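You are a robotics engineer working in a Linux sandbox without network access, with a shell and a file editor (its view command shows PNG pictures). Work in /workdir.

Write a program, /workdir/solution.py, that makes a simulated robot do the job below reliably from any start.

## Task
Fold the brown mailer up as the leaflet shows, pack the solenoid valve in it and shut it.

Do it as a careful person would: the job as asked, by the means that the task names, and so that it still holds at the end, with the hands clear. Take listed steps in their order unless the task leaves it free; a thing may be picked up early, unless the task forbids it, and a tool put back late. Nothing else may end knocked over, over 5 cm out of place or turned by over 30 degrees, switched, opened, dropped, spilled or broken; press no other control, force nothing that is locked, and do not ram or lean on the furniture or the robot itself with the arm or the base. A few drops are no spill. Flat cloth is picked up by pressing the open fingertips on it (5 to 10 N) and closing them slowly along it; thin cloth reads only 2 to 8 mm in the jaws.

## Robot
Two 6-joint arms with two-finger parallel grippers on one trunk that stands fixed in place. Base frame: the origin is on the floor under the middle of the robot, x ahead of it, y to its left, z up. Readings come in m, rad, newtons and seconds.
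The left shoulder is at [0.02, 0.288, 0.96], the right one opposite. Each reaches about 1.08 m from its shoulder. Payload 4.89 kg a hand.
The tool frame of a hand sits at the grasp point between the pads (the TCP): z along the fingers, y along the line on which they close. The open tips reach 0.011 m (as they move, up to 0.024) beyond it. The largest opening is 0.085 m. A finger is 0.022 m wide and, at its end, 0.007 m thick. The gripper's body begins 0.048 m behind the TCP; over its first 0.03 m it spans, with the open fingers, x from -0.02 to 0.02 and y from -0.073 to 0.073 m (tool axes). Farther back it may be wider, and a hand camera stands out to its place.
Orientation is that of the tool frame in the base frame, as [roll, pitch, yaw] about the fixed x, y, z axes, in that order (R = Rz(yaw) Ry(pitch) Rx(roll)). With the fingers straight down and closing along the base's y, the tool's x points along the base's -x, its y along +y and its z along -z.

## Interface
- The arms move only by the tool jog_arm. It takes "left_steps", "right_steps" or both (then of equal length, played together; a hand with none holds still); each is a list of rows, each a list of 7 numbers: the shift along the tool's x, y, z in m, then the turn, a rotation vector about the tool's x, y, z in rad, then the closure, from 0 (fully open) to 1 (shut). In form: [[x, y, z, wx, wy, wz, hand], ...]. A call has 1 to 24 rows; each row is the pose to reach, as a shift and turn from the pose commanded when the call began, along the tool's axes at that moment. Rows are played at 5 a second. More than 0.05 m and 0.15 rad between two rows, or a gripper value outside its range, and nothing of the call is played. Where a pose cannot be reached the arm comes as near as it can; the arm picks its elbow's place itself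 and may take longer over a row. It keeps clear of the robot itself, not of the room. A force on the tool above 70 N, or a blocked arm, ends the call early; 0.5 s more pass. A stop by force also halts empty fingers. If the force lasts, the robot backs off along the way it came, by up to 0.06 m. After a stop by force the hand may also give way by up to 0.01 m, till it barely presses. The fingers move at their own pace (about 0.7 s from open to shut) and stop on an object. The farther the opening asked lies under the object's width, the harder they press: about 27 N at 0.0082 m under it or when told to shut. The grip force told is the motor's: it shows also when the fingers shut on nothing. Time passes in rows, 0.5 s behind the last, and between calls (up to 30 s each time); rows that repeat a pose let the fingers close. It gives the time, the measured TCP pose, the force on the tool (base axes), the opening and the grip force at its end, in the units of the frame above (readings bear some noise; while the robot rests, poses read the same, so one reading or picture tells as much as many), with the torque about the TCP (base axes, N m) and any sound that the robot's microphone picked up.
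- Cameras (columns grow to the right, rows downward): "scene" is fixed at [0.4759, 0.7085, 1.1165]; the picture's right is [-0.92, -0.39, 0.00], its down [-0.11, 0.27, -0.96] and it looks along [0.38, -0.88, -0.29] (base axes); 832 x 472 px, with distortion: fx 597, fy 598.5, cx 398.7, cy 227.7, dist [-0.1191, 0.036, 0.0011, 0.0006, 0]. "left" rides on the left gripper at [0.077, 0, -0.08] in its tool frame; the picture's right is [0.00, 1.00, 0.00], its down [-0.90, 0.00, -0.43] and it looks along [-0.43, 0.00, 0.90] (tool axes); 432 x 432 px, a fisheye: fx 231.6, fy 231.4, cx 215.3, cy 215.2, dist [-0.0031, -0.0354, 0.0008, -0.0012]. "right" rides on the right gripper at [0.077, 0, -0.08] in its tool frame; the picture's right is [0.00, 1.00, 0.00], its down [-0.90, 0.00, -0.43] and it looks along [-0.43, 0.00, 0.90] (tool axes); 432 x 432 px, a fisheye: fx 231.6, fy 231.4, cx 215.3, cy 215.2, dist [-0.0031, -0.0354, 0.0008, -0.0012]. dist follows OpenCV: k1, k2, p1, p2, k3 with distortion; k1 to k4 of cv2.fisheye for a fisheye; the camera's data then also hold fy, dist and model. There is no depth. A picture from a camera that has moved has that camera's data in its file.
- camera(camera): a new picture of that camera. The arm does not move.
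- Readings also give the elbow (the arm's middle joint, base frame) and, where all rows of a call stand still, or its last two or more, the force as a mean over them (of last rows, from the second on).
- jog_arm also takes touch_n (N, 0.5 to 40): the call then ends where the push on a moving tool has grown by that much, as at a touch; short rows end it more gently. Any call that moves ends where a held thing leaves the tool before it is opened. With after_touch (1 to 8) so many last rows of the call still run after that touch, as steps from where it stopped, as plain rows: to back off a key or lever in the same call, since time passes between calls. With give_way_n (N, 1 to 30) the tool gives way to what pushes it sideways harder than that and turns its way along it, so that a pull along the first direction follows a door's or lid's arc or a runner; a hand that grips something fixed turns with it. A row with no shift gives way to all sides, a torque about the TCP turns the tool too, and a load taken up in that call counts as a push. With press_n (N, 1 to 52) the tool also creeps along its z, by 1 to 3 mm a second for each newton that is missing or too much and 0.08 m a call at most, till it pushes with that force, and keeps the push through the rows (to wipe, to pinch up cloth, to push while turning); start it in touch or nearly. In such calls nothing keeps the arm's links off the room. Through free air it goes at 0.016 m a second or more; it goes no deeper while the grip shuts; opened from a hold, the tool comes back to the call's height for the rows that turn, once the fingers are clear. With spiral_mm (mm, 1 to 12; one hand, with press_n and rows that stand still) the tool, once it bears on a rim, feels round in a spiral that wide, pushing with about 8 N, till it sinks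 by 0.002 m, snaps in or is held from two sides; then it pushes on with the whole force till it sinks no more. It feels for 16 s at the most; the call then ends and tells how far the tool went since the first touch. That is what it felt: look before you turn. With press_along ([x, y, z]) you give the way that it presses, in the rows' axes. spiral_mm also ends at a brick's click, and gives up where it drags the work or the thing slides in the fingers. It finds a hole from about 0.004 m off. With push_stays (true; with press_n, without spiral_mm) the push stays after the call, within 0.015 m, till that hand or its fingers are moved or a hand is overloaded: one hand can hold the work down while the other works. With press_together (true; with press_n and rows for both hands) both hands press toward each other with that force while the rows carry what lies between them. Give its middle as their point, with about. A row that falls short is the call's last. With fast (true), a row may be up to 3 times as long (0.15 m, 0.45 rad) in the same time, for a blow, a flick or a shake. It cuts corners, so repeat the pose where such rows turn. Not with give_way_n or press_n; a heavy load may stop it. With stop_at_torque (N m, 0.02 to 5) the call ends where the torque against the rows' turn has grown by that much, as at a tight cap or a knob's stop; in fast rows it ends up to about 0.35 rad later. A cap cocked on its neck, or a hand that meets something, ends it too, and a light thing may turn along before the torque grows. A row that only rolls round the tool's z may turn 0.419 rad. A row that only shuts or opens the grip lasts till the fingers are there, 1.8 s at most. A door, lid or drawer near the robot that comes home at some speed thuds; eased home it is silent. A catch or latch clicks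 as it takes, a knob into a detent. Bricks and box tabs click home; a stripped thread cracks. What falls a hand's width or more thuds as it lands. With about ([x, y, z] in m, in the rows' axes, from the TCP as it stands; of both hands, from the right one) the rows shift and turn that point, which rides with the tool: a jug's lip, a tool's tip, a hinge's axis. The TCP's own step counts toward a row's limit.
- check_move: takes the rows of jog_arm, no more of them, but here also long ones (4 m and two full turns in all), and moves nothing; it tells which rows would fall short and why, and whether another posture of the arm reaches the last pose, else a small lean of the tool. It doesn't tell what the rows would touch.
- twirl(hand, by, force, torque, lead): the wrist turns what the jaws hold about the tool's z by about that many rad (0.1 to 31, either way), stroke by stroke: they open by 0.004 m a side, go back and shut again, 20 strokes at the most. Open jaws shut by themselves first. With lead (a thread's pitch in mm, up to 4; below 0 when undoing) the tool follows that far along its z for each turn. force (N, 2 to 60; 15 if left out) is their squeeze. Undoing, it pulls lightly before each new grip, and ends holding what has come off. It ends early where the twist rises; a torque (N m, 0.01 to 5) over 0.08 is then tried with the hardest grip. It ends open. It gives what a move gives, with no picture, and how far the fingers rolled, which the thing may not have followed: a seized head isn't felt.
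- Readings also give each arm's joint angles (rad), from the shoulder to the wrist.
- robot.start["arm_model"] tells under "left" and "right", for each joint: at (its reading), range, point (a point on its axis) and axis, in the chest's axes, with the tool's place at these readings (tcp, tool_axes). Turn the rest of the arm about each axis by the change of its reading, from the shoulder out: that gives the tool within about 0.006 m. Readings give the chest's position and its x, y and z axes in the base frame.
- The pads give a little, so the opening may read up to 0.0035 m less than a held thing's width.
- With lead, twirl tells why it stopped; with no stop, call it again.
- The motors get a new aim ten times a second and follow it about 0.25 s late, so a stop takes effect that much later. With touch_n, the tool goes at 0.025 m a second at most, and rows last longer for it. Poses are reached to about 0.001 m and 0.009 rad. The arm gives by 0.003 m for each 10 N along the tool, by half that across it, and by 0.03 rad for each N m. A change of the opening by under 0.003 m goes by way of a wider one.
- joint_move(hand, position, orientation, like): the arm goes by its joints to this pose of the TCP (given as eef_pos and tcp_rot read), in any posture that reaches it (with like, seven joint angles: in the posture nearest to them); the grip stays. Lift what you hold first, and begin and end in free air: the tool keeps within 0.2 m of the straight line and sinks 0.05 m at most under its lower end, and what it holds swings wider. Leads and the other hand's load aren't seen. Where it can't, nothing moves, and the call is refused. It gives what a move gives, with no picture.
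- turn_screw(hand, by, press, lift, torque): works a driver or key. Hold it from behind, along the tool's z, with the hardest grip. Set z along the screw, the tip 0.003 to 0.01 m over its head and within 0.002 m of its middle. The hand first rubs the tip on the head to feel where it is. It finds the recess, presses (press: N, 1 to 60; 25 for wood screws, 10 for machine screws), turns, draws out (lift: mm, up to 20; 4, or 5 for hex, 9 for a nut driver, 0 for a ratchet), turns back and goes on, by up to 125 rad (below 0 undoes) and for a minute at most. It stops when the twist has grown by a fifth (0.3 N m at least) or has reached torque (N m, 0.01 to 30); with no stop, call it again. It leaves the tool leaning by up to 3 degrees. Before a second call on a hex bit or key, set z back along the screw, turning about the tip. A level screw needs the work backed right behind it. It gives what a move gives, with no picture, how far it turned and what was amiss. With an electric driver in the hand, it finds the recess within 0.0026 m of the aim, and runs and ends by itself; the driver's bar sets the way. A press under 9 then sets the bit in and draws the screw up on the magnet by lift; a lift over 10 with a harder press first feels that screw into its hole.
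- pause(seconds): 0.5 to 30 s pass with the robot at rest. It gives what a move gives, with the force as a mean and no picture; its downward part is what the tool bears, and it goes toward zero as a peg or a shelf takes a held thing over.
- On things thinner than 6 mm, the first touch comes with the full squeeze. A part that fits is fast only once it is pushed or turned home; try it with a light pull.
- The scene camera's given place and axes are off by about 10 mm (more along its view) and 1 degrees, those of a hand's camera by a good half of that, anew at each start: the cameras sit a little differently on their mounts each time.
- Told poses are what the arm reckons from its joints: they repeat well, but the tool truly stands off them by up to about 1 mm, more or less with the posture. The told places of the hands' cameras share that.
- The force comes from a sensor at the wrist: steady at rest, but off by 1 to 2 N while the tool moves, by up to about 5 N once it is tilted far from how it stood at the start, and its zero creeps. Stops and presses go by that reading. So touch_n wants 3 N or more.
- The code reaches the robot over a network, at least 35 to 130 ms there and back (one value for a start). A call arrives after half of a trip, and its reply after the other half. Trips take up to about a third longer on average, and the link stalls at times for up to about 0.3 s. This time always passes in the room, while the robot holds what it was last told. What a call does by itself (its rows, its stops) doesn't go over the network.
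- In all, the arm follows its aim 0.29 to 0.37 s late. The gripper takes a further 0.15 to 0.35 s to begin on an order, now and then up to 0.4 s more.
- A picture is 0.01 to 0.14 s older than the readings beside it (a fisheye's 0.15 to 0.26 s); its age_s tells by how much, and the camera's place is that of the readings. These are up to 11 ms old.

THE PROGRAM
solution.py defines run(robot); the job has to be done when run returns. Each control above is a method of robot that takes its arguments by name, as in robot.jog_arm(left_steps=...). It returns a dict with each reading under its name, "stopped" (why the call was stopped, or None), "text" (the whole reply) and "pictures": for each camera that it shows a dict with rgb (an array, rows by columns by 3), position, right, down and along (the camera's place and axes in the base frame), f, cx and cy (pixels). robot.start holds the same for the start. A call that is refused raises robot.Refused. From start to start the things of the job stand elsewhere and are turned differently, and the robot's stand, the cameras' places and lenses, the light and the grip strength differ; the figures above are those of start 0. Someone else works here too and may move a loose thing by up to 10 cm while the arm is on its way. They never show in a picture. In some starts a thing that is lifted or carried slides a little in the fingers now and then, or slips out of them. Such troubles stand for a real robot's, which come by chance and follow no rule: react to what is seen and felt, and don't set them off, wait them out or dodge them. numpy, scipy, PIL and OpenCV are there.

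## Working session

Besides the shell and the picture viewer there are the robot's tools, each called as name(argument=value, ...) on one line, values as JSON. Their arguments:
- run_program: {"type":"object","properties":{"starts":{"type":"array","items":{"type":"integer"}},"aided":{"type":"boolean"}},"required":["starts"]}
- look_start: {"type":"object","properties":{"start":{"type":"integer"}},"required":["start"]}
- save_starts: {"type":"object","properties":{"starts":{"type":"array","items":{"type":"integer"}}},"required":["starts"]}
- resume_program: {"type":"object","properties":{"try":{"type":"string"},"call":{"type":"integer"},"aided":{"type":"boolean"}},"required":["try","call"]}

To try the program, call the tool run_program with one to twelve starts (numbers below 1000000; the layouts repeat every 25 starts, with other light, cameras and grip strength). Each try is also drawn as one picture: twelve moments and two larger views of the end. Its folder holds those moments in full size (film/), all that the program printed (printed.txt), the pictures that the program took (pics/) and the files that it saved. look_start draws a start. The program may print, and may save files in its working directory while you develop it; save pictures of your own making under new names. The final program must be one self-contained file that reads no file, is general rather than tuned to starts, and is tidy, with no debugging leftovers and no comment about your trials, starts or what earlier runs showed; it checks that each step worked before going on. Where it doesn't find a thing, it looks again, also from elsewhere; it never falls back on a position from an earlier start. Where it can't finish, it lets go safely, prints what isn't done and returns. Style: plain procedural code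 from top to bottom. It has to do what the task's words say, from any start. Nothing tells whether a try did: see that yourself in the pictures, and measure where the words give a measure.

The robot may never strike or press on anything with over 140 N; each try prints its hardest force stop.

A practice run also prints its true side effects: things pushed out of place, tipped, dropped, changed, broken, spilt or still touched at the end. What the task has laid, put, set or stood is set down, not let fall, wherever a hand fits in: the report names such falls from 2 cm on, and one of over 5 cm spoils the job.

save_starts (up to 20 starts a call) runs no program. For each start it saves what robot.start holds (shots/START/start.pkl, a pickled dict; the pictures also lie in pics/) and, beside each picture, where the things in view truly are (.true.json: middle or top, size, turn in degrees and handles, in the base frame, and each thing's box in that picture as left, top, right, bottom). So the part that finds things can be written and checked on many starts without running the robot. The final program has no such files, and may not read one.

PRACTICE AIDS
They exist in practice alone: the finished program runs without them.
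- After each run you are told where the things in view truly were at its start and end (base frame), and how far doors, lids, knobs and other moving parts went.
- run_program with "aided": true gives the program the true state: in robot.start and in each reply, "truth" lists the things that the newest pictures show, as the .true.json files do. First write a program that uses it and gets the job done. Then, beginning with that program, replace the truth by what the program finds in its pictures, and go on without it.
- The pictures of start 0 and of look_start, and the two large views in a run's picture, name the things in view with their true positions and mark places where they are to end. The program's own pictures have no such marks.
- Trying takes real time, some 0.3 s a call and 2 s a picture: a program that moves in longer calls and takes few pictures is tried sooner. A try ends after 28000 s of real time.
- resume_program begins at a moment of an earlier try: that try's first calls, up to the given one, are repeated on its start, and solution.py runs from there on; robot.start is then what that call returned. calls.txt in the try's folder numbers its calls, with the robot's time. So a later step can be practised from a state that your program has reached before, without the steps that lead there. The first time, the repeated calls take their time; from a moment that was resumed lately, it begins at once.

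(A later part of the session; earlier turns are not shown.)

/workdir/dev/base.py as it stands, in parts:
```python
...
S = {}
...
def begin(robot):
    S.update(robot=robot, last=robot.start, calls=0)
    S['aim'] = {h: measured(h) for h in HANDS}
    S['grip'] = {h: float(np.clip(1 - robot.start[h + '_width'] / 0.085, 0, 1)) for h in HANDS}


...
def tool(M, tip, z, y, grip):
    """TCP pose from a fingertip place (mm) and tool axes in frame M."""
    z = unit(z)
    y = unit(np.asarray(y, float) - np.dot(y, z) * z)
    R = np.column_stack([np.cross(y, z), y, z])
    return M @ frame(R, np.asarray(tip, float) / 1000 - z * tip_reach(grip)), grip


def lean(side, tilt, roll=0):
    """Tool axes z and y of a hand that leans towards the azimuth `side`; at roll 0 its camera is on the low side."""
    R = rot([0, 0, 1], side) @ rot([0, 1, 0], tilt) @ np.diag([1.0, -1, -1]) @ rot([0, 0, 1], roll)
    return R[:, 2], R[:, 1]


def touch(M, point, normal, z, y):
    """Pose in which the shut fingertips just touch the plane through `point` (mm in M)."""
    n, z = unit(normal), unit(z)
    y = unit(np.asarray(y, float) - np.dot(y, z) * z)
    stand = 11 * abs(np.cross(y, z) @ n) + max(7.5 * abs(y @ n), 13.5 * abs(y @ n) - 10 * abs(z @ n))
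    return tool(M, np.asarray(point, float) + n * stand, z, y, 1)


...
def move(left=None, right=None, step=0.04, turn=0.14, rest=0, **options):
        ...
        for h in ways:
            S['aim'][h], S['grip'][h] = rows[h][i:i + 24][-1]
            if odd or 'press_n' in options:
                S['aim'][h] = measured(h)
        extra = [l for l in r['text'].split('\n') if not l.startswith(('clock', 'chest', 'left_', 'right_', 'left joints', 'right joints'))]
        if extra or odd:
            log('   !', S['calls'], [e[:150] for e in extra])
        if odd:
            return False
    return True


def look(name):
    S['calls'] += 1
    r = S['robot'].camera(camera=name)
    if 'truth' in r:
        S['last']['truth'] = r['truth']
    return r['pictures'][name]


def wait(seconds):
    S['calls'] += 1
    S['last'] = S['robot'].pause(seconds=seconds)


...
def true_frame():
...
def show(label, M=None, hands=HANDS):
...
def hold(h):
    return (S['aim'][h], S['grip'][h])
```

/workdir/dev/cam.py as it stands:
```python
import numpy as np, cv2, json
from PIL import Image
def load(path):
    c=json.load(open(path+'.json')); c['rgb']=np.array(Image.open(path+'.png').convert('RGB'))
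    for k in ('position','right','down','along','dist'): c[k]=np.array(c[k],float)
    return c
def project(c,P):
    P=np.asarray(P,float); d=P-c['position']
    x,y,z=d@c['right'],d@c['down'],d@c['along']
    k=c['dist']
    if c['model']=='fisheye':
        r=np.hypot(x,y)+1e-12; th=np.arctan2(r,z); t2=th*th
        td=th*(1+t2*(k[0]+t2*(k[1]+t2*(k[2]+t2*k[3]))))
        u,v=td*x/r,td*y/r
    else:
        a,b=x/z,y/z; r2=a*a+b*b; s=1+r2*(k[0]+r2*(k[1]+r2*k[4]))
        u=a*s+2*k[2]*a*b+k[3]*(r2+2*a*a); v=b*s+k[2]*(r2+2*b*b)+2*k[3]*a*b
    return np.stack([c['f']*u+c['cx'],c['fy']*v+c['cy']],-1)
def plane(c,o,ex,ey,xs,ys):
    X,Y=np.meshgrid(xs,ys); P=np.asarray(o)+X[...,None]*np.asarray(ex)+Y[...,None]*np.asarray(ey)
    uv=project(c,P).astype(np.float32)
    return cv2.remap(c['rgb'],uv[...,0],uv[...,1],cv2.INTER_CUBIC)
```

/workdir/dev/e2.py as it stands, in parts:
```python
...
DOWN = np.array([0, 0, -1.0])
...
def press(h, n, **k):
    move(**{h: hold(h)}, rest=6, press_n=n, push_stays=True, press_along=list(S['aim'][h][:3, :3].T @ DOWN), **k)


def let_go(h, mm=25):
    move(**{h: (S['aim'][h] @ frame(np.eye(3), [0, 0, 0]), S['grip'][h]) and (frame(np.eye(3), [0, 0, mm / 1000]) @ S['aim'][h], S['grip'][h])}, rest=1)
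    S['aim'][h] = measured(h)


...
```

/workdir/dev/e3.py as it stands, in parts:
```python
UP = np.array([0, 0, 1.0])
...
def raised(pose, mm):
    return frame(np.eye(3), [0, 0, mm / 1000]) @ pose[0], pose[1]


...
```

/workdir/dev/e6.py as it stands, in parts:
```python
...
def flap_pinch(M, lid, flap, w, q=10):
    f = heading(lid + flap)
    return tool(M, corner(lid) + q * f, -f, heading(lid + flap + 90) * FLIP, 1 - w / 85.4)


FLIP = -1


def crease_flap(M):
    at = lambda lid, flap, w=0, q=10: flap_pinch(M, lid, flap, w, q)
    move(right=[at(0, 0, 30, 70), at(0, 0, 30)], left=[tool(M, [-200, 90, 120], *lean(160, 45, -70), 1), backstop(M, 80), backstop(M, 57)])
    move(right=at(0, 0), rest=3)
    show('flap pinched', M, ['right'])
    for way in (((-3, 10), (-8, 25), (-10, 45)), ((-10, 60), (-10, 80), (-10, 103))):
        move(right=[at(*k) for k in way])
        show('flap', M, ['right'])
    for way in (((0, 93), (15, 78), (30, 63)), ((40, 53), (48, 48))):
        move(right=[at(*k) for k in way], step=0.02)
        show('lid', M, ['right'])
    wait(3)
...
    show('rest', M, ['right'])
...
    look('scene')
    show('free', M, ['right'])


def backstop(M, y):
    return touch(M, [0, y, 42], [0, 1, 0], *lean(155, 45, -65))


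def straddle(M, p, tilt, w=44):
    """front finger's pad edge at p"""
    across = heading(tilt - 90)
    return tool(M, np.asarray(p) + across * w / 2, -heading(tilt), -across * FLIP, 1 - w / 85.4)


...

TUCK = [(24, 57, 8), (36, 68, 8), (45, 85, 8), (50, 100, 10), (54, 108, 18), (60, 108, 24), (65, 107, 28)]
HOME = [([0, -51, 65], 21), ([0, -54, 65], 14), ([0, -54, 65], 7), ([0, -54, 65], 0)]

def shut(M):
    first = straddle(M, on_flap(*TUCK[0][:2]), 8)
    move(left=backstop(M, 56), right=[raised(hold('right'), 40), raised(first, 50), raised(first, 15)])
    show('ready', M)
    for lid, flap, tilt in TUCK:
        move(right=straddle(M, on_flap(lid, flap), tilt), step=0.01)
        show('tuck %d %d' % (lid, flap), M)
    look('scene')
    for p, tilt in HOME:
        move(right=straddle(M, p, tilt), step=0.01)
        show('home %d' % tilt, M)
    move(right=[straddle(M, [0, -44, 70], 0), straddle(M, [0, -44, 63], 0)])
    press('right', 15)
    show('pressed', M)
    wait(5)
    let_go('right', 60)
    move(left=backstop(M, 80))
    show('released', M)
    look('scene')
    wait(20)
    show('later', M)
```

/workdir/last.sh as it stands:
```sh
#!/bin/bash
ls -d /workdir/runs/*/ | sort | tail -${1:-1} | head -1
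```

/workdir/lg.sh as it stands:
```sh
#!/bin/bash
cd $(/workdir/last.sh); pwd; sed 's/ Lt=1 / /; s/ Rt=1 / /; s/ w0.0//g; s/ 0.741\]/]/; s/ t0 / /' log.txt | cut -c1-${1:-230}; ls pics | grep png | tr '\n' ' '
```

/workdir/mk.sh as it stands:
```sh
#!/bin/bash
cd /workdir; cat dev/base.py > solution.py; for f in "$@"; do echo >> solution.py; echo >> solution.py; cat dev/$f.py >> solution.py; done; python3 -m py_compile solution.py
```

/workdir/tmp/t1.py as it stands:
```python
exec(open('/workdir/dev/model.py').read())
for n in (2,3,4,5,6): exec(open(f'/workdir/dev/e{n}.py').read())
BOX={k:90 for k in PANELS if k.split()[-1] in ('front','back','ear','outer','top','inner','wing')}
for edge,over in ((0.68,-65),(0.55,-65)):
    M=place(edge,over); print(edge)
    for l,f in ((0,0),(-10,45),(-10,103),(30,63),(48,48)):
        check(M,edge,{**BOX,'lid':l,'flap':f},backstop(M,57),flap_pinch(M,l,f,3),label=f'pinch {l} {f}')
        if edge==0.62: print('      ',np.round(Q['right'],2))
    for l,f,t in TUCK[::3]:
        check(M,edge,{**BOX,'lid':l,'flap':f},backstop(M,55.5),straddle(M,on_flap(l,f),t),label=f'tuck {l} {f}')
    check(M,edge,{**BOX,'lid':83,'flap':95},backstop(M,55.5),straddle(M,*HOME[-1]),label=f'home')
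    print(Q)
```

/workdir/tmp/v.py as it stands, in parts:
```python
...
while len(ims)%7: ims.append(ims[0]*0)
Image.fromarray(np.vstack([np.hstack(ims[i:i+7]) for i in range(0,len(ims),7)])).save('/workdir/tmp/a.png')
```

```bash
cd /workdir; python3 - <<'E'
s=open('dev/e6.py').read()
a=s.index('def crease_flap'); b=s.index('def backstop')
s=s[:a]+'''def brace(M, z):
    return touch(M, [-89, -25, z], UP, *lean(180, 25, -90))


def crease_flap(M):
    at = lambda lid, flap, w=0, q=10: flap_pinch(M, lid, flap, w, q)
    move(right=[at(0, 0, 30, 70), at(0, 0, 30, 70), at(0, 0, 30)], left=[tool(M, [-170, -25, 200], *lean(180, 25, -90), 1), brace(M, 90), brace(M, 59)])
    press('left', 20)
    move(right=at(0, 0), rest=3)
    show('flap pinched', M)
    for way in (((-3, 10), (-8, 25), (-10, 45)), ((-10, 60), (-10, 80), (-10, 101))):
        move(right=[at(*k) for k in way])
        show('flap', M, ['right'])
    wait(2)
    move(right=at(3, 88), step=0.02)
    let_go('left', 20)
    move(left=tool(M, [-170, 20, 110], *lean(170, 40, -80), 1))
    for way in (((15, 76), (30, 61)), ((40, 52), (48, 45))):
        move(right=[at(*k) for k in way], step=0.02)
        show('lid', M, ['right'])
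    move(left=[tool(M, [-120, 100, 70], *lean(160, 45, -70), 1), backstop(M, 80), backstop(M, 62)])
    move(right=[at(35, 55), at(24, 57)], step=0.02)
    show('rest', M, ['right'])
    move(right=[at(24, 57, 30)] * 3 + [at(24, 57, 30, 75)])
    look('scene')
    show('free', M, ['right'])


'''+s[b:]
s=s.replace("[0, y, 42], [0, 1, 0], *lean(155, 45, -65)","[0, y, 43], [0, 1, 0], *lean(160, 45, -70)")
open('dev/e6.py','w').write(s)
s=open('tmp/t1.py').read()
s=s.replace("backstop(M,57),flap","brace(M,57.5) if l<=0 else backstop(M,62),flap").replace("-10,103","-10,101").replace("48,48","48,45").replace("30,63","24,57")
open('tmp/t1.py','w').write(s)
E
python3 tmp/t1.py | grep -v "^tuck\|^home" | head -20
cat > dev/x.py <<'E'


def run(robot):
    begin(robot)
    M = true_frame()
    at = lambda y, z: tool(M, [0, y - 11, z], DOWN, [-1, 0, 0], 0.1)
    move(right=[raised(hold('right'), 40), at(-85, 200), at(-65, 25)])
    move(right=at(-55.5 + 26, 25), step=0.01)
    move(right=[at(-45, 25), at(-45, 240)])
    look('scene')
    M = true_frame()
    show('pushed', M)
    crease_flap(M)
    shut(true_frame())
E
./mk.sh e2 e3 e4 e5 e6 x
```

```text
0.68
pinch 0 0 l:pad+~left front ear 4 | l:pad+~left outer 1 | l:pad+~left top 1 | l:pad-~left inner 3 | r:pad-~flap -1
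pinch -10 45 l:pad+~left front ear 4 | l:pad+~left outer 1 | l:pad+~left top 1 | l:pad-~left inner 3 | r:pad-~lid 8 | r:pad-~flap -1 | HANDS 31 (cyl,camera)
pinch -10 101 l:pad+~left front ear 4 | l:pad+~left outer 1 | l:pad+~left top 1 | l:pad-~left inner 3 | r:pad-~lid 6 | r:pad+~flap -0 | HANDS -8 (body,camera)
pinch 24 57 l:pad-~back 7 | r:pad-~lid 8 | r:pad-~flap -0
pinch 48 45 l:pad-~back 7 | r:pad+~lid 8 | r:pad+~flap -0
{'left': array([ 0.13102565,  1.12598798,  0.83866522,  1.75167065,  0.80884012,
       -0.65280091]), 'right': array([0.39824336, 0.83380849, 1.20397911, 2.03782908, 1.57076653,
       1.96890059])}
0.55
pinch 0 0 l:pad+~left front ear 4 | l:pad+~left outer 1 | l:pad+~left top 1 | l:pad-~left inner 3 | r:pad-~flap -1
pinch -10 45 l:pad+~left front ear 4 | l:pad+~left outer 1 | l:pad+~left top 1 | l:pad-~left inner 3 | r:pad-~lid 8 | r:pad-~flap -1 | HANDS 31 (cyl,camera)
pinch -10 101 l:pad+~left front ear 4 | l:pad+~left outer 1 | l:pad+~left top 1 | l:pad-~left inner 3 | r:pad-~lid 6 | r:pad+~flap -0 | HANDS -8 (body,camera)
pinch 24 57 l:pad-~back 7 | r:pad-~lid 8 | r:pad-~flap -0
pinch 48 45 l:pad-~back 7 | r:pad+~lid 8 | r:pad+~flap -0
{'left': array([ 0.15472735,  0.84749788,  1.41825405,  2.07494312,  0.80409254,
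       -0.62069665]), 'right': array([0.47563326, 0.61602072, 1.60633555, 2.22238103, 1.57076926,
       2.04628935])}
```

```bash
cd /workdir; sed -i 's/^FLIP = -1/FLIP = 1/' dev/e6.py; python3 tmp/t1.py | cut -c1-200| head -11; ./mk.sh e2 e3 e4 e5 e6 x
```

```text
0.68
pinch 0 0 l:pad+~left front ear 4 | l:pad+~left outer 1 | l:pad+~left top 1 | l:pad-~left inner 3 | r:pad+~flap -1
pinch -10 45 l:pad+~left front ear 4 | l:pad+~left outer 1 | l:pad+~left top 1 | l:pad-~left inner 3 | r:pad+~lid 8 | r:pad+~flap -1
pinch -10 101 l:pad+~left front ear 4 | l:pad+~left outer 1 | l:pad+~left top 1 | l:pad-~left inner 3 | r:pad+~lid 6 | r:pad-~flap -0 | HANDS 14 (coupler-,bbox)
pinch 24 57 l:pad-~back 7 | r:pad+~lid 8 | r:pad+~flap -0
pinch 48 45 l:pad-~back 7 | r:pad-~lid 8 | r:pad-~flap -0
tuck 24 57 l:pad-~back 1 | l:back-~lid 2 | r:pad+~flap -1 | HANDS 35 (coupler-,pad-)
tuck 50 100 l:pad-~back 1 | l:back-~lid 2 | r:pad-~lid -1 | r:pad+~flap -0 | HANDS 31 (coupler-,coupler-)
tuck 65 107 l:pad-~back 1 | l:back-~lid 2 | r:pad+~front 5 | r:pad-~lid 0 | r:pad+~flap -0
home l:pad-~back 1 | l:back-~lid 2 | r:pad+~front 7 | r:pad-~lid -0 | r:pad+~flap 2 | HANDS 23 (coupler-,coupler-)
{'left': array([ 0.13102565,  1.12598798,  0.83866522,  1.75167065,  0.80884012,
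```

resume_program(try="025_start7", call=164, aided=true)

```text
start 7: the program ran to its end; ended at 400 s after 39 calls; force stops 0; side effects: mailer flap is still touched; picture: runs/026_start7/film.png
truly, at the start (base frame, m): brown mailer middle [0.755, -0.081, 0.741], turned -88.0 degrees; solenoid valve middle [0.885, -0.391, 0.753], turned -27.0 degrees; brown mailer inside top [0.759, -0.081, 0.743], turned -88.0 degrees; brown mailer left front ear middle [0.67, 0.029, 0.741], turned to -0.0 degrees (shut 90.0, open 0.0); brown mailer left wall top middle [0.748, 0.071, 0.741], turned to 0.0 degrees (shut 90.0, open 0.0); brown mailer left inner wall middle [0.747, 0.101, 0.741], turned to 0.0 degrees (shut 90.0, open 0.0); brown mailer left outer wall middle [0.75, 0.04, 0.741], turned to -0.0 degrees (shut 90.0, open 0.0); brown mailer front wall middle [0.674, -0.084, 0.741], turned to 0.0 degrees (shut 90.0, open 0.0); brown mailer right front ear middle [0.68, -0.198, 0.741], turned to -0.0 degrees (shut 90.0, open 0.0); brown mailer right inner wall middle [0.763, -0.263, 0.741], turned to 0.0 degrees (shut 90.0, open 0.0); brown mailer right wall top middle [0.761, -0.232, 0.741], turned to 0.0 degrees (shut 90.0, open 0.0); brown mailer left back ear middle [0.83, 0.036, 0.741], turned to 0.0 degrees (shut 90.0, open 0.0); brown mailer right outer wall middle [0.76, -0.202, 0.741], turned to -0.0 degrees (shut 90.0, open 0.0); brown mailer back wall middle [0.836, -0.077, 0.741], turned to -0.0 degrees (shut 90.0, open 0.0); brown mailer left lid wing middle [0.913, 0.028, 0.741], turned to 0.0 degrees (shut 90.0, open 0.0)
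truly, at the end (base frame, m): brown mailer middle [0.703, -0.001, 0.741], turned -91.0 degrees; brown mailer inside top [0.707, -0.001, 0.743], turned -91.0 degrees; brown mailer tuck flap middle [0.639, 0.0, 0.814], turned to 60.8 degrees (shut 90.0, open 0.0); brown mailer lid middle [0.706, -0.001, 0.813], turned to 70.0 degrees (shut 90.0, open 0.0); brown mailer back wall middle [0.757, -0.002, 0.769], turned to 91.4 degrees (shut 90.0, open 0.0); brown mailer front wall middle [0.648, 0.0, 0.769], turned to 87.4 degrees (shut 90.0, open 0.0); brown mailer left lid wing middle [0.701, 0.08, 0.795], turned to 93.2 degrees (shut 90.0, open 0.0); brown mailer right lid wing middle [0.698, -0.082, 0.795], turned to 94.1 degrees (shut 90.0, open 0.0); brown mailer left wall top middle [0.705, 0.089, 0.796], turned to 93.8 degrees (shut 90.0, open 0.0); brown mailer right wall top middle [0.702, -0.091, 0.796], turned to 92.2 degrees (shut 90.0, open 0.0); brown mailer right front ear middle [0.67, -0.091, 0.769], turned to 89.5 degrees (shut 90.0, open 0.0); brown mailer right inner wall middle [0.702, -0.087, 0.769], turned to 87.0 degrees (shut 90.0, open 0.0); brown mailer left outer wall middle [0.705, 0.092, 0.769], turned to 89.5 degrees (shut 90.0, open 0.0); brown mailer right outer wall middle [0.702, -0.095, 0.769], turned to 89.5 degrees (shut 90.0, open 0.0); brown mailer right back ear middle [0.732, -0.092, 0.767], turned to 89.5 degrees (shut 90.0, open 0.0); leaflet middle [1.215, -0.042, 0.873], turned -90.0 degrees
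truly, parts that move: brown mailer left front ear turns from 90 (shut) to 0 (open) degrees: -0 at the start, -0 to -0 on the way, -0 at the end; brown mailer left wall top turns from 90 (shut) to 0 (open) degrees: 0 at the start, 0 to 94.9 on the way, 93.8 at the end; brown mailer left inner wall turns from 90 (shut) to 0 (open) degrees: 0 at the start, 0 to 85.5 on the way, 85.5 at the end; brown mailer left outer wall turns from 90 (shut) to 0 (open) degrees: -0 at the start, -0 to 89.7 on the way, 89.5 at the end; brown mailer front wall turns from 90 (shut) to 0 (open) degrees: 0 at the start, 0 to 90 on the way, 87.4 at the end; brown mailer right front ear turns from 90 (shut) to 0 (open) degrees: -0 at the start, -0 to 89.5 on the way, 89.5 at the end; brown mailer right inner wall turns from 90 (shut) to 0 (open) degrees: 0 at the start, 0 to 87 on the way, 87 at the end; brown mailer right wall top turns from 90 (shut) to 0 (open) degrees: 0 at the start, 0 to 92.4 on the way, 92.2 at the end
```

```bash
cd /workdir; ./lg.sh 330 | sed -E 's/ (LFe|RFe|LBe|RBe|Lo|Ro|Lt|Rt|Li|Ri)=[0-9]+//g'
```

```text
/workdir/runs/026_start7
[4 326s] pushed: box [0.686, 0.0,] y-91 F=90 B=87 Lw=93 Rw=94 | l tip [-35.5, 28.7, 235.4] F [0.5, 0.3, 0.1] w40.0 | r tip [-0.7, -82.8, 238.7] F [-0.1, 0.1, -0.8] w77.1
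[7 334s] flap pinched: box [0.686, 0.0,] y-91 F=90 B=87 lid=3 Lw=93 Rw=94 | l tip [-88.0, -24.3, 57.2] F [-0.1, -3.9, 20.7] | r tip [0.5, 55.6, 170.5] F [0.1, 0.8, -0.3] w3.2
[8 336s] flap: box [0.687, 0.0,] y-91 F=90 B=85 tuck=41 Lw=93 Rw=94 | r tip [0.2, 66.2, 168.4] F [2.2, -1.2, 2.0] w2.9
[9 338s] flap: box [0.688, 0.0,] y-91 F=90 B=85 tuck=98 Lw=93 Rw=94 | r tip [0.2, 62.6, 160.2] F [4.8, -3.6, 2.9] w3.2
[14 346s] lid: box [0.688, 0.0,] y-91 F=90 B=91 lid=28 tuck=62 Lw=93 Rw=94 | r tip [0.5, -7.3, 147.3] F [7.1, -2.4, 4.5] w3.2
[15 348s] lid: box [0.688, 0.0,] y-91 F=90 B=91 lid=46 tuck=46 Lw=93 Rw=94 | r tip [0.6, -33.2, 126.2] F [6.8, -5.3, 4.8] w2.9
[17 351s] rest: box [0.693, 0.0, 0.742] y-91 F=90 B=91 lid=25 tuck=55 Lw=93 Rw=94 | r tip [0.7, 2.9, 152.1] F [4.8, -1.7, -0.7] w2.9
[19 353s] free: box [0.693, 0.0,] y-91 F=90 B=91 lid=24 tuck=54 Lw=93 Rw=94 | r tip [0.4, -61.5, 162.3] F [5.0, -1.7, -0.6] w29.9
[20 356s] ready: box [0.693, 0.0,] y-91 F=90 B=91 lid=24 tuck=54 Lw=93 Rw=94 | l tip [0.2, 70.5, 43.3] F [0.9, -0.1, -1.2] | r tip [0.8, -0.1, 175.7] F [0.6, 0.5, 0.3] w44.1
[21 358s] tuck 24 57: box [0.693, 0.0,] y-91 F=90 B=91 lid=24 tuck=54 Lw=93 Rw=94 | l tip [0.3, 70.4, 43.4] F [-0.1, 0.6, -1.0] | r tip [0.4, 0.6, 161.8] F [0.3, 0.1, 1.0] w44.1
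[22 359s] tuck 36 68: box [0.693, 0.0,] y-91 F=90 B=91 lid=37 tuck=64 Lw=93 Rw=94 | l tip [0.2, 70.4, 43.3] F [0.1, 0.4, -0.7] | r tip [0.4, -18.7, 136.1] F [-0.2, 0.1, 1.8] w44.1
[23 360s] tuck 45 85: box [0.695, -0.001,] y-91 F=90 B=91 lid=47 tuck=79 Lw=93 Rw=94 | l tip [0.2, 70.4, 43.3] F [0.7, 0.4, -1.1] | r tip [0.3, -24.8, 111.5] F [1.0, -1.1, 2.8] w44.4
[24 361s] tuck 50 100: box [0.698, -0.001,] y-92 F=90 B=91 lid=53 tuck=90 Lw=93 Rw=94 | l tip [0.2, 70.6, 43.4] F [0.8, 0.9, -0.6] | r tip [0.7, -22.8, 98.0] F [1.2, -2.3, 3.0] w44.4
[25 362s] tuck 54 108: box [0.699, -0.001,] y-92 F=90 B=91 lid=57 tuck=98 Lw=93 Rw=94 | l tip [0.1, 70.8, 43.7] F [1.0, 2.3, -0.5] | r tip [0.4, -21.8, 91.5] F [1.9, -3.1, 3.0] w44.7
[26 363s] tuck 60 108: box [0.699, -0.001,] y-91 F=90 B=91 lid=62 tuck=99 Lw=93 Rw=94 | l tip [0.1, 70.8, 43.7] F [0.7, 2.2, 0.2] | r tip [0.8, -24.4, 83.3] F [1.1, -2.9, 2.7] w44.7
[27 364s] tuck 65 107: box [0.699, -0.001,] y-91 F=90 B=91 lid=62 tuck=98 Lw=93 Rw=94 | l tip [-0.0, 71.0, 43.6] F [1.0, 3.5, -0.5] | r tip [0.1, -27.2, 79.1] F [3.4, -2.6, 7.2] w45.2
[29 365s] home 21: box [0.699, -0.001,] y-91 F=88 B=91 lid=69 tuck=89 Lw=93 Rw=94 | l tip [-0.0, 70.9, 43.5] F [0.8, 3.1, 0.0] | r tip [0.2, -30.2, 73.2] F [1.5, -3.5, 3.9] w45.2
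[30 366s] home 14: box [0.699, -0.001,] y-91 F=88 B=91 lid=73 tuck=76 Lw=93 Rw=94 | l tip [-0.0, 70.9, 43.3] F [0.1, 3.2, -1.5] | r tip [0.0, -32.4, 70.2] F [1.0, -1.9, 2.8] w44.7
   ! 31 ['stopped in row 1 (right hand): the held thing left the tool; the commanded pose is now the measured one']
[31 367s] home 7: box [0.699, -0.001,] y-91 F=88 B=91 lid=78 tuck=66 Lw=93 Rw=94 | l tip [0.1, 71.2, 43.3] F [0.4, 1.7, -0.5] | r tip [0.8, -31.4, 67.6] F [0.7, -2.1, 1.9] w44.4
[32 368s] home 0: box [0.699, -0.001,] y-91 F=88 B=91 lid=80 tuck=56 Lw=93 Rw=94 | l tip [0.2, 71.0, 43.3] F [1.1, 1.4, -1.1] | r tip [0.3, -32.0, 66.9] F [0.6, -0.5, 2.7] w44.1
[34 371s] pressed: box [0.701, -0.001,] y-91 F=88 B=91 lid=85 tuck=44 Lw=93 Rw=94 | l tip [-0.3, 72.4, 43.8] F [0.5, 6.2, -2.4] | r tip [-0.6, -24.0, 60.9] F [1.2, -7.6, 11.7] w46.4
   ! 36 ['stopped in row 3 (right hand): the held thing left the tool; the commanded pose is now the measured one']
[37 379s] released: box [0.703, -0.001,] y-91 F=88 B=91 lid=70 tuck=61 Lw=93 Rw=94 | l tip [0.2, 94.9, 44.5] F [0.5, 0.2, -1.3] | r tip [-0.4, -23.4, 81.8] F [0.3, -1.0, 1.5] w44.4
[39 400s] later: box [0.703, -0.001,] y-91 F=87 B=91 lid=70 tuck=61 Lw=93 Rw=94 | l tip [-0.2, 95.6, 43.6] F [0.8, 0.3, -1.1] | r tip [-0.4, -23.3, 81.9] F [-0.0, -0.9, 1.0] w44.4
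207_scene.png 211_scene.png 227_scene.png 236_scene.png 246_scene.png 
```

```bash
cd /workdir; python3 - <<'E'
s=open('dev/e6.py').read()
s=s.replace("move(left=backstop(M, 56), right=","move(left=backstop(M, 50), right=")
s=s.replace("(50, 100, 10), (54, 108, 18), (60, 108, 24), (65, 107, 28)","(50, 102, 10), (54, 112, 18), (60, 112, 24), (65, 110, 28)")
s=s.replace("HOME = [([0, -51, 65], 21)","HOME = [([0, -49, 66], 21)")
open('dev/e6.py','w').write(s)
s=open('dev/base.py').read()
s=s.replace("""        if odd:
            return False
    return True""","""        if odd and 'held thing left' in r['text'] and not S.get('carrying'):
            return move(**{h: rows[h][-1] for h in ways}, step=step, turn=turn, **options)
        if odd:
            return False
    return True""")
open('dev/base.py','w').write(s)
E
cat > dev/x.py <<'E'


def run(robot):
    begin(robot)
    shut(true_frame())
    look('right')
E
./mk.sh e2 e3 e4 e5 e6 x; sed -n 181,185p runs/026_start7/calls.txt
```

```text
181 351.2 s jog_arm
182 353.3 s jog_arm
183 353.4 s camera
184 356.5 s jog_arm
185 357.5 s jog_arm
```

resume_program(try="026_start7", call=183, aided=true)

```text
start 7: the program ran to its end; ended at 402 s after 23 calls; force stops 0; side effects: none; picture: runs/027_start7/film.png
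truly, at the start (base frame, m): brown mailer middle [0.755, -0.081, 0.741], turned -88.0 degrees; solenoid valve middle [0.885, -0.391, 0.753], turned -27.0 degrees; brown mailer inside top [0.759, -0.081, 0.743], turned -88.0 degrees; brown mailer left front ear middle [0.67, 0.029, 0.741], turned to -0.0 degrees (shut 90.0, open 0.0); brown mailer left wall top middle [0.748, 0.071, 0.741], turned to 0.0 degrees (shut 90.0, open 0.0); brown mailer left inner wall middle [0.747, 0.101, 0.741], turned to 0.0 degrees (shut 90.0, open 0.0); brown mailer left outer wall middle [0.75, 0.04, 0.741], turned to -0.0 degrees (shut 90.0, open 0.0); brown mailer front wall middle [0.674, -0.084, 0.741], turned to 0.0 degrees (shut 90.0, open 0.0); brown mailer right front ear middle [0.68, -0.198, 0.741], turned to -0.0 degrees (shut 90.0, open 0.0); brown mailer right inner wall middle [0.763, -0.263, 0.741], turned to 0.0 degrees (shut 90.0, open 0.0); brown mailer right wall top middle [0.761, -0.232, 0.741], turned to 0.0 degrees (shut 90.0, open 0.0); brown mailer left back ear middle [0.83, 0.036, 0.741], turned to 0.0 degrees (shut 90.0, open 0.0); brown mailer right outer wall middle [0.76, -0.202, 0.741], turned to -0.0 degrees (shut 90.0, open 0.0); brown mailer back wall middle [0.836, -0.077, 0.741], turned to -0.0 degrees (shut 90.0, open 0.0); brown mailer left lid wing middle [0.913, 0.028, 0.741], turned to 0.0 degrees (shut 90.0, open 0.0)
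truly, at the end (base frame, m): brown mailer middle [0.692, 0.0, 0.741], turned -91.0 degrees; solenoid valve middle [0.685, 0.0, 0.756], turned -91.0 degrees; brown mailer inside top [0.696, 0.0, 0.743], turned -91.0 degrees; brown mailer back wall middle [0.746, -0.001, 0.769], turned to 90.2 degrees (shut 90.0, open 0.0); brown mailer tuck flap middle [0.646, 0.001, 0.816], turned to 101.9 degrees (shut 90.0, open 0.0); brown mailer lid middle [0.698, 0.0, 0.818], turned to 65.7 degrees (shut 90.0, open 0.0); brown mailer left lid wing middle [0.691, 0.081, 0.8], turned to 93.2 degrees (shut 90.0, open 0.0); brown mailer front wall middle [0.638, 0.001, 0.769], turned to 88.9 degrees (shut 90.0, open 0.0); brown mailer right lid wing middle [0.688, -0.081, 0.8], turned to 94.1 degrees (shut 90.0, open 0.0); brown mailer left wall top middle [0.694, 0.09, 0.796], turned to 93.7 degrees (shut 90.0, open 0.0); brown mailer right wall top middle [0.691, -0.09, 0.796], turned to 92.2 degrees (shut 90.0, open 0.0); brown mailer left inner wall middle [0.694, 0.086, 0.769], turned to 85.5 degrees (shut 90.0, open 0.0); brown mailer left outer wall middle [0.694, 0.094, 0.769], turned to 89.5 degrees (shut 90.0, open 0.0); brown mailer right back ear middle [0.721, -0.091, 0.768], turned to 89.5 degrees (shut 90.0, open 0.0); brown mailer right inner wall middle [0.691, -0.086, 0.769], turned to 87.1 degrees (shut 90.0, open 0.0); brown mailer right outer wall middle [0.691, -0.094, 0.769], turned to 89.5 degrees (shut 90.0, open 0.0)
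truly, parts that move: brown mailer left front ear turns from 90 (shut) to 0 (open) degrees: -0 at the start, -0 to -0 on the way, -0 at the end; brown mailer left wall top turns from 90 (shut) to 0 (open) degrees: 0 at the start, 0 to 93.9 on the way, 93.7 at the end; brown mailer left inner wall turns from 90 (shut) to 0 (open) degrees: 0 at the start, 0 to 85.5 on the way, 85.5 at the end; brown mailer left outer wall turns from 90 (shut) to 0 (open) degrees: -0 at the start, -0 to 89.7 on the way, 89.5 at the end; brown mailer front wall turns from 90 (shut) to 0 (open) degrees: 0 at the start, 0 to 89.9 on the way, 88.9 at the end; brown mailer right front ear turns from 90 (shut) to 0 (open) degrees: -0 at the start, -0 to 89.5 on the way, 89.5 at the end; brown mailer right inner wall turns from 90 (shut) to 0 (open) degrees: 0 at the start, 0 to 87.1 on the way, 87.1 at the end; brown mailer right wall top turns from 90 (shut) to 0 (open) degrees: 0 at the start, 0 to 92.4 on the way, 92.2 at the end
```

```bash
cd /workdir; ./lg.sh 330 | sed -E 's/ (LFe|RFe|LBe|RBe|Lo|Ro|Lt|Rt|Li|Ri)=[0-9]+//g'
```

```text
/workdir/runs/027_start7
[1 356s] ready: box [0.691, 0.0,] y-91 F=90 B=91 lid=24 tuck=54 Lw=93 Rw=94 | l tip [0.3, 64.0, 43.2] F [0.6, 1.0, -1.1] | r tip [0.0, 0.1, 177.7] F [0.8, 0.4, 0.8] w44.1
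[2 358s] tuck 24 57: box [0.691, 0.0,] y-91 F=90 B=91 lid=24 tuck=54 Lw=93 Rw=94 | l tip [0.4, 64.0, 43.1] F [0.3, 0.6, -0.9] | r tip [0.1, 0.2, 162.3] F [0.9, 0.6, 0.5] w44.1
[3 359s] tuck 36 68: box [0.691, 0.0,] y-91 F=90 B=91 lid=36 tuck=64 Lw=93 Rw=94 | l tip [0.3, 64.0, 43.1] F [0.3, 0.8, -1.0] | r tip [0.2, -18.6, 138.0] F [-0.8, 0.2, 2.0] w44.1
[4 360s] tuck 45 85: box [0.692, 0.0,] y-91 F=90 B=91 lid=46 tuck=83 Lw=93 Rw=94 | l tip [0.3, 64.0, 43.2] F [0.4, 0.8, -0.9] | r tip [0.3, -25.6, 112.6] F [0.1, -1.5, 3.0] w44.4
[5 361s] tuck 50 102: box [0.692, 0.0,] y-91 F=90 B=91 lid=51 tuck=101 Lw=93 Rw=94 | l tip [0.3, 64.2, 43.4] F [0.9, 1.6, 0.0] | r tip [0.3, -22.4, 98.9] F [0.3, -3.1, 3.9] w44.7
[6 362s] tuck 54 112: box [0.692, 0.0,] y-91 F=90 B=91 lid=56 tuck=114 Lw=93 Rw=94 | l tip [0.2, 64.4, 43.5] F [1.2, 2.5, 0.0] | r tip [0.6, -19.1, 91.7] F [1.2, -4.3, 3.8] w44.7
[7 363s] tuck 60 112: box [0.692, 0.0,] y-91 F=90 B=91 lid=58 tuck=114 Lw=93 Rw=94 | l tip [0.2, 64.4, 43.4] F [1.2, 2.7, 0.0] | r tip [0.8, -22.3, 83.9] F [1.3, -2.5, 3.0] w44.4
[8 364s] tuck 65 110: box [0.693, 0.0,] y-91 F=90 B=91 lid=60 tuck=112 Lw=93 Rw=94 | l tip [0.2, 64.5, 43.4] F [0.2, 3.3, -0.1] | r tip [0.4, -25.0, 77.4] F [2.5, -1.0, 2.6] w44.7
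[10 365s] home 21: box [0.692, 0.0,] y-91 F=90 B=91 lid=63 tuck=105 Lw=93 Rw=94 | l tip [0.2, 64.4, 43.3] F [0.8, 3.0, -0.7] | r tip [0.3, -27.8, 76.1] F [1.4, -1.6, 3.9] w45.5
   ! 11 ['stopped in row 1 (right hand): the held thing left the tool; the commanded pose is now the measured one']
[12 368s] home 14: box [0.691, 0.0,] y-91 F=90 B=91 lid=70 tuck=103 Lw=93 Rw=94 | l tip [0.4, 64.0, 43.1] F [0.8, 1.0, -0.7] | r tip [0.1, -32.3, 72.3] F [2.0, 2.1, 2.1] w44.4
[13 368s] home 7: box [0.691, 0.0,] y-91 F=90 B=91 lid=75 tuck=101 Lw=93 Rw=94 | l tip [0.4, 63.9, 43.1] F [1.0, 0.5, -0.8] | r tip [-0.6, -31.8, 68.8] F [1.3, 0.8, 2.6] w44.4
[14 369s] home 0: box [0.691, 0.0,] y-91 F=90 B=91 lid=80 tuck=98 Lw=93 Rw=94 | l tip [0.4, 63.9, 43.1] F [0.4, 0.7, -1.0] | r tip [-0.2, -32.4, 66.5] F [-0.9, -0.7, 3.9] w44.4
[16 372s] pressed: box [0.696, 0.001, 0.742] y-90 F=90 B=91 lid=84 tuck=95 Lw=93 Rw=94 | l tip [-0.5, 67.2, 43.7] F [0.7, 11.1, -3.4] | r tip [-0.7, -25.1, 61.4] F [1.6, -13.1, 11.5] w49.6
   ! 18 ['stopped in row 3 (right hand): the held thing left the tool; the commanded pose is now the measured one']
[20 381s] released: box [0.692, 0.0,] y-91 F=89 B=90 lid=66 tuck=102 Lw=93 Rw=94 | l tip [0.0, 95.8, 43.6] F [0.8, 0.0, -1.0] | r tip [-1.2, -26.1, 120.0] F [0.6, 0.5, -0.3] w43.5
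[22 402s] later: box [0.692, 0.0,] y-91 F=89 B=90 lid=66 tuck=102 Lw=93 Rw=94 | l tip [-0.4, 96.3, 43.9] F [0.9, 0.3, -1.0] | r tip [-1.0, -26.0, 120.1] F [0.1, 0.2, -0.1] w43.5
229_scene.png 238_scene.png 250_scene.png 253_right.png 
```

```bash
cd /workdir; cat > dev/x.py <<'E'


def run(robot):
    begin(robot)
    S['grip']['right'] = 1 - 44 / 85.4
    M = true_frame()
    move(right=straddle(M, [0, -59, 66], 0))
    for z in (63, 61, 59, 57, 55, 53):
        move(right=straddle(M, [0, -59, z], 0), rest=2)
        show('z %d' % z, M)
    wait(5)
    show('held', M)
    for z in (56, 58, 60, 63, 66, 70, 75, 80, 90):
        move(right=straddle(M, [0, -59, z], 0), rest=2)
        show('z %d' % z, M)
E
./mk.sh e2 e3 e4 e5 e6 x
```

```text
(no output)
```

resume_program(try="027_start7", call=197, aided=true)

```text
start 7: the program ran to its end; ended at 395 s after 17 calls; force stops 0; side effects: none; picture: runs/028_start7/film.png
truly, at the start (base frame, m): brown mailer middle [0.755, -0.081, 0.741], turned -88.0 degrees; solenoid valve middle [0.885, -0.391, 0.753], turned -27.0 degrees; brown mailer inside top [0.759, -0.081, 0.743], turned -88.0 degrees; brown mailer left front ear middle [0.67, 0.029, 0.741], turned to -0.0 degrees (shut 90.0, open 0.0); brown mailer left wall top middle [0.748, 0.071, 0.741], turned to 0.0 degrees (shut 90.0, open 0.0); brown mailer left inner wall middle [0.747, 0.101, 0.741], turned to 0.0 degrees (shut 90.0, open 0.0); brown mailer left outer wall middle [0.75, 0.04, 0.741], turned to -0.0 degrees (shut 90.0, open 0.0); brown mailer front wall middle [0.674, -0.084, 0.741], turned to 0.0 degrees (shut 90.0, open 0.0); brown mailer right front ear middle [0.68, -0.198, 0.741], turned to -0.0 degrees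 (shut 90.0, open 0.0); brown mailer right inner wall middle [0.763, -0.263, 0.741], turned to 0.0 degrees (shut 90.0, open 0.0); brown mailer right wall top middle [0.761, -0.232, 0.741], turned to 0.0 degrees (shut 90.0, open 0.0); brown mailer left back ear middle [0.83, 0.036, 0.741], turned to 0.0 degrees (shut 90.0, open 0.0); brown mailer right outer wall middle [0.76, -0.202, 0.741], turned to -0.0 degrees (shut 90.0, open 0.0); brown mailer back wall middle [0.836, -0.077, 0.741], turned to -0.0 degrees (shut 90.0, open 0.0); brown mailer left lid wing middle [0.913, 0.028, 0.741], turned to 0.0 degrees (shut 90.0, open 0.0)
truly, at the end (base frame, m): brown mailer middle [0.688, 0.0, 0.741], turned -91.0 degrees; solenoid valve middle [0.682, 0.0, 0.756], turned -91.0 degrees; brown mailer back wall middle [0.741, -0.001, 0.769], turned to 91.3 degrees (shut 90.0, open 0.0); brown mailer lid middle [0.688, 0.0, 0.794], turned to 91.2 degrees (shut 90.0, open 0.0); brown mailer front wall middle [0.634, 0.0, 0.769], turned to 89.1 degrees (shut 90.0, open 0.0); brown mailer tuck flap middle [0.637, 0.0, 0.768], turned to 88.4 degrees (shut 90.0, open 0.0); brown mailer left back ear middle [0.719, 0.089, 0.767], turned to 89.5 degrees (shut 90.0, open 0.0); brown mailer left lid wing middle [0.689, 0.081, 0.774], turned to 93.2 degrees (shut 90.0, open 0.0); brown mailer left wall top middle [0.689, 0.09, 0.796], turned to 93.8 degrees (shut 90.0, open 0.0); brown mailer left inner wall middle [0.689, 0.086, 0.769], turned to 85.4 degrees (shut 90.0, open 0.0); brown mailer right wall top middle [0.687, -0.091, 0.796], turned to 92.2 degrees (shut 90.0, open 0.0); brown mailer left outer wall middle [0.689, 0.093, 0.769], turned to 89.5 degrees (shut 90.0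, open 0.0); brown mailer right lid wing middle [0.687, -0.081, 0.774], turned to 94.1 degrees (shut 90.0, open 0.0); brown mailer right inner wall middle [0.687, -0.087, 0.769], turned to 87.0 degrees (shut 90.0, open 0.0); brown mailer right outer wall middle [0.687, -0.094, 0.769], turned to 89.5 degrees (shut 90.0, open 0.0); leaflet middle [1.215, -0.042, 0.873], turned -90.0 degrees
truly, parts that move: brown mailer left front ear turns from 90 (shut) to 0 (open) degrees: -0 at the start, -0 to -0 on the way, -0 at the end; brown mailer left wall top turns from 90 (shut) to 0 (open) degrees: 0 at the start, 0 to 93.8 on the way, 93.8 at the end; brown mailer left inner wall turns from 90 (shut) to 0 (open) degrees: 0 at the start, 0 to 85.4 on the way, 85.4 at the end; brown mailer left outer wall turns from 90 (shut) to 0 (open) degrees: -0 at the start, -0 to 89.5 on the way, 89.5 at the end; brown mailer front wall turns from 90 (shut) to 0 (open) degrees: 0 at the start, 0 to 89.8 on the way, 89.1 at the end; brown mailer right front ear turns from 90 (shut) to 0 (open) degrees: -0 at the start, -0 to 89.5 on the way, 89.5 at the end; brown mailer right inner wall turns from 90 (shut) to 0 (open) degrees: 0 at the start, 0 to 87 on the way, 87 at the end; brown mailer right wall top turns from 90 (shut) to 0 (open) degrees: 0 at the start, 0 to 92.3 on the way, 92.2 at the end
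```

```bash
cd /workdir; ./lg.sh 330 | sed -E 's/ (LFe|RFe|LBe|RBe|Lo|Ro|Lt|Rt|Li|Ri)=[0-9]+//g; s/\| l tip[^|]*//'
```

```text
/workdir/runs/028_start7
[2 372s] z 63: box [0.688, 0.0,] y-91 F=90 B=91 lid=84 tuck=96 Lw=93 Rw=94 | r tip [0.4, -36.4, 63.2] F [0.9, 0.4, 4.1] w44.4
[3 373s] z 61: box [0.688, 0.0,] y-91 F=89 B=91 lid=85 tuck=94 Lw=93 Rw=94 | r tip [0.4, -36.8, 61.2] F [-0.2, 0.3, 3.7] w44.4
[4 374s] z 59: box [0.688, 0.0,] y-91 F=89 B=91 lid=87 tuck=92 Lw=93 Rw=94 | r tip [0.4, -36.7, 59.3] F [-0.1, 0.7, 3.5] w44.4
[5 375s] z 57: box [0.688, 0.0,] y-91 F=89 B=91 lid=90 tuck=90 Lw=93 Rw=94 | r tip [0.3, -36.9, 57.0] F [-0.4, 0.8, 3.0] w44.4
[6 377s] z 55: box [0.688, 0.0,] y-91 F=89 B=91 lid=91 tuck=88 Lw=93 Rw=94 | r tip [0.4, -36.8, 54.9] F [0.5, -0.3, 4.6] w44.4
[7 378s] z 53: box [0.688, 0.0,] y-91 F=89 B=91 lid=91 tuck=88 Lw=93 Rw=94 | r tip [0.4, -36.8, 54.7] F [1.0, -0.7, 7.3] w44.7
[8 384s] held: box [0.688, 0.0,] y-91 F=89 B=91 lid=91 tuck=88 Lw=93 Rw=94 | r tip [0.4, -36.8, 54.7] F [0.9, -0.6, 7.1] w44.7
[9 385s] z 56: box [0.688, 0.0,] y-91 F=89 B=91 lid=91 tuck=88 Lw=93 Rw=94 | r tip [0.4, -36.9, 55.0] F [0.4, 0.2, 2.1] w44.4
[10 386s] z 58: box [0.688, 0.0,] y-91 F=89 B=91 lid=91 tuck=88 Lw=93 Rw=94 | r tip [0.1, -36.2, 56.7] F [-0.0, -0.0, 0.2] w44.1
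[11 388s] z 60: box [0.688, 0.0,] y-91 F=89 B=91 lid=91 tuck=88 Lw=93 Rw=94 | r tip [0.3, -36.0, 58.8] F [-0.1, 0.1, 0.0] w44.1
[12 389s] z 63: box [0.688, 0.0,] y-91 F=89 B=91 lid=91 tuck=88 Lw=93 Rw=94 | r tip [0.2, -36.0, 61.7] F [-0.5, 0.1, -0.0] w44.1
[13 390s] z 66: box [0.688, 0.0,] y-91 F=89 B=91 lid=91 tuck=88 Lw=93 Rw=94 | r tip [0.4, -36.0, 64.6] F [-0.2, 0.1, -0.0] w44.1
[14 391s] z 70: box [0.688, 0.0,] y-91 F=89 B=91 lid=91 tuck=88 Lw=93 Rw=94 | r tip [0.4, -36.1, 69.1] F [-0.1, 0.0, -0.3] w44.1
[15 393s] z 75: box [0.688, 0.0,] y-91 F=89 B=91 lid=91 tuck=88 Lw=93 Rw=94 | r tip [0.4, -35.9, 74.1] F [-0.1, 0.1, 0.1] w44.1
[16 394s] z 80: box [0.688, 0.0,] y-91 F=89 B=91 lid=91 tuck=88 Lw=93 Rw=94 | r tip [0.2, -36.0, 78.4] F [-0.2, 0.1, -0.4] w44.1
[17 395s] z 90: box [0.688, 0.0,] y-91 F=89 B=91 lid=91 tuck=88 Lw=93 Rw=94 | r tip [0.1, -36.6, 88.8] F [-0.3, -0.1, -0.2] w44.1ls: cannot access 'pics': No such file or directory
```

```bash
cd /workdir
cat > tmp/lay.py <<'E'
import json,numpy as np,cv2,pickle
exec(open('/workdir/dev/base.py').read()); exec(open('/workdir/dev/card.py').read())
from PIL import Image
ims=[]
names=set()
for s in range(25):
    T={}
    for c in ('scene','left','right'):
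        j=json.load(open(f'shots/{s}/pics/000_{c}.true.json'))
        for t in (j if isinstance(j,list) else j['things']): T[t['name']]=t
    names|={n for n in T if 'mailer' not in n}
    m=T['brown mailer']; v=T.get('solenoid valve'); l=T.get('leaflet')
    print(s,m['centre'][:2],m['yaw'],'V',v and (v['centre'][:2],v['yaw']),'L',l and (l['centre'][:2],l['size']))
print(names)
E
python3 tmp/lay.py
cat > tmp/top.py <<'E'
exec(open('/workdir/dev/cam.py').read())
ims=[]
for s in range(25):
    cs=[load(f'shots/{s}/pics/000_{c}') for c in ('left','right')]
    xs=np.arange(0.8,-0.8,-0.005); ys=np.arange(1.35,0.4,-0.005)
    a=[plane(c,[0,0,.742],[0,1,0],[1,0,0],xs,ys) for c in cs]
    im=np.where((xs>-0.06)[None,:,None],a[0],a[1]).copy()
    cv2.putText(im,str(s),(3,185),0,0.5,(255,255,0)); ims.append(im)
Image.fromarray(np.vstack([np.hstack(ims[i:i+5]) for i in range(0,25,5)])).save('tmp/a.png')
E
python3 tmp/top.py
```

```text
0 [0.759, 0.009] -111.0 V ([0.726, -0.235], 26.0) L None
1 [0.726, -0.041] -89.0 V ([0.801, -0.371], 144.0) L None
2 [0.773, -0.018] -94.0 V ([0.949, -0.243], 119.0) L None
3 [0.78, 0.001] -49.0 V ([0.833, -0.332], 167.0) L None
4 [0.789, -0.03] 35.0 V ([0.903, -0.323], 88.0) L None
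5 [0.745, 0.013] -48.0 V ([0.851, -0.205], -155.0) L None
6 [0.727, 0.037] -63.0 V ([0.938, -0.218], 97.0) L None
7 [0.755, -0.081] -88.0 V ([0.885, -0.391], -27.0) L None
8 [0.751, 0.125] -102.0 V ([0.817, -0.196], 111.0) L None
9 [0.655, -0.272] -88.0 V ([0.911, -0.48], 37.0) L None
10 [0.742, -0.13] -94.0 V ([0.853, -0.309], 85.0) L None
11 [0.838, 0.088] 56.0 V ([0.88, -0.205], 122.0) L None
12 [0.741, 0.023] -53.0 V ([0.68, -0.246], 28.0) L None
13 [0.775, 0.063] -61.0 V ([0.668, -0.236], 152.0) L None
14 [0.747, 0.035] -114.0 V ([0.732, -0.276], 86.0) L None
15 [0.848, -0.051] 136.0 V ([0.919, -0.31], 30.0) L None
16 [0.736, 0.031] -127.0 V ([0.747, -0.278], 33.0) L None
17 [0.768, -0.116] -131.0 V ([0.753, -0.321], 45.0) L None
18 [0.767, 0.062] -95.0 V ([0.727, -0.349], -165.0) L None
19 [0.808, 0.161] -138.0 V ([0.864, -0.204], 111.0) L None
20 [0.707, 0.059] -68.0 V ([0.829, -0.222], -43.0) L None
21 [0.771, 0.131] -99.0 V ([0.97, -0.105], -163.0) L None
22 [0.784, -0.099] -24.0 V ([0.823, -0.304], 131.0) L None
23 [0.789, -0.123] 32.0 V ([0.818, -0.279], 75.0) L None
24 [0.729, 0.024] -108.0 V ([0.853, -0.187], -175.0) L None
{'solenoid valve', 'strip rack'}
```

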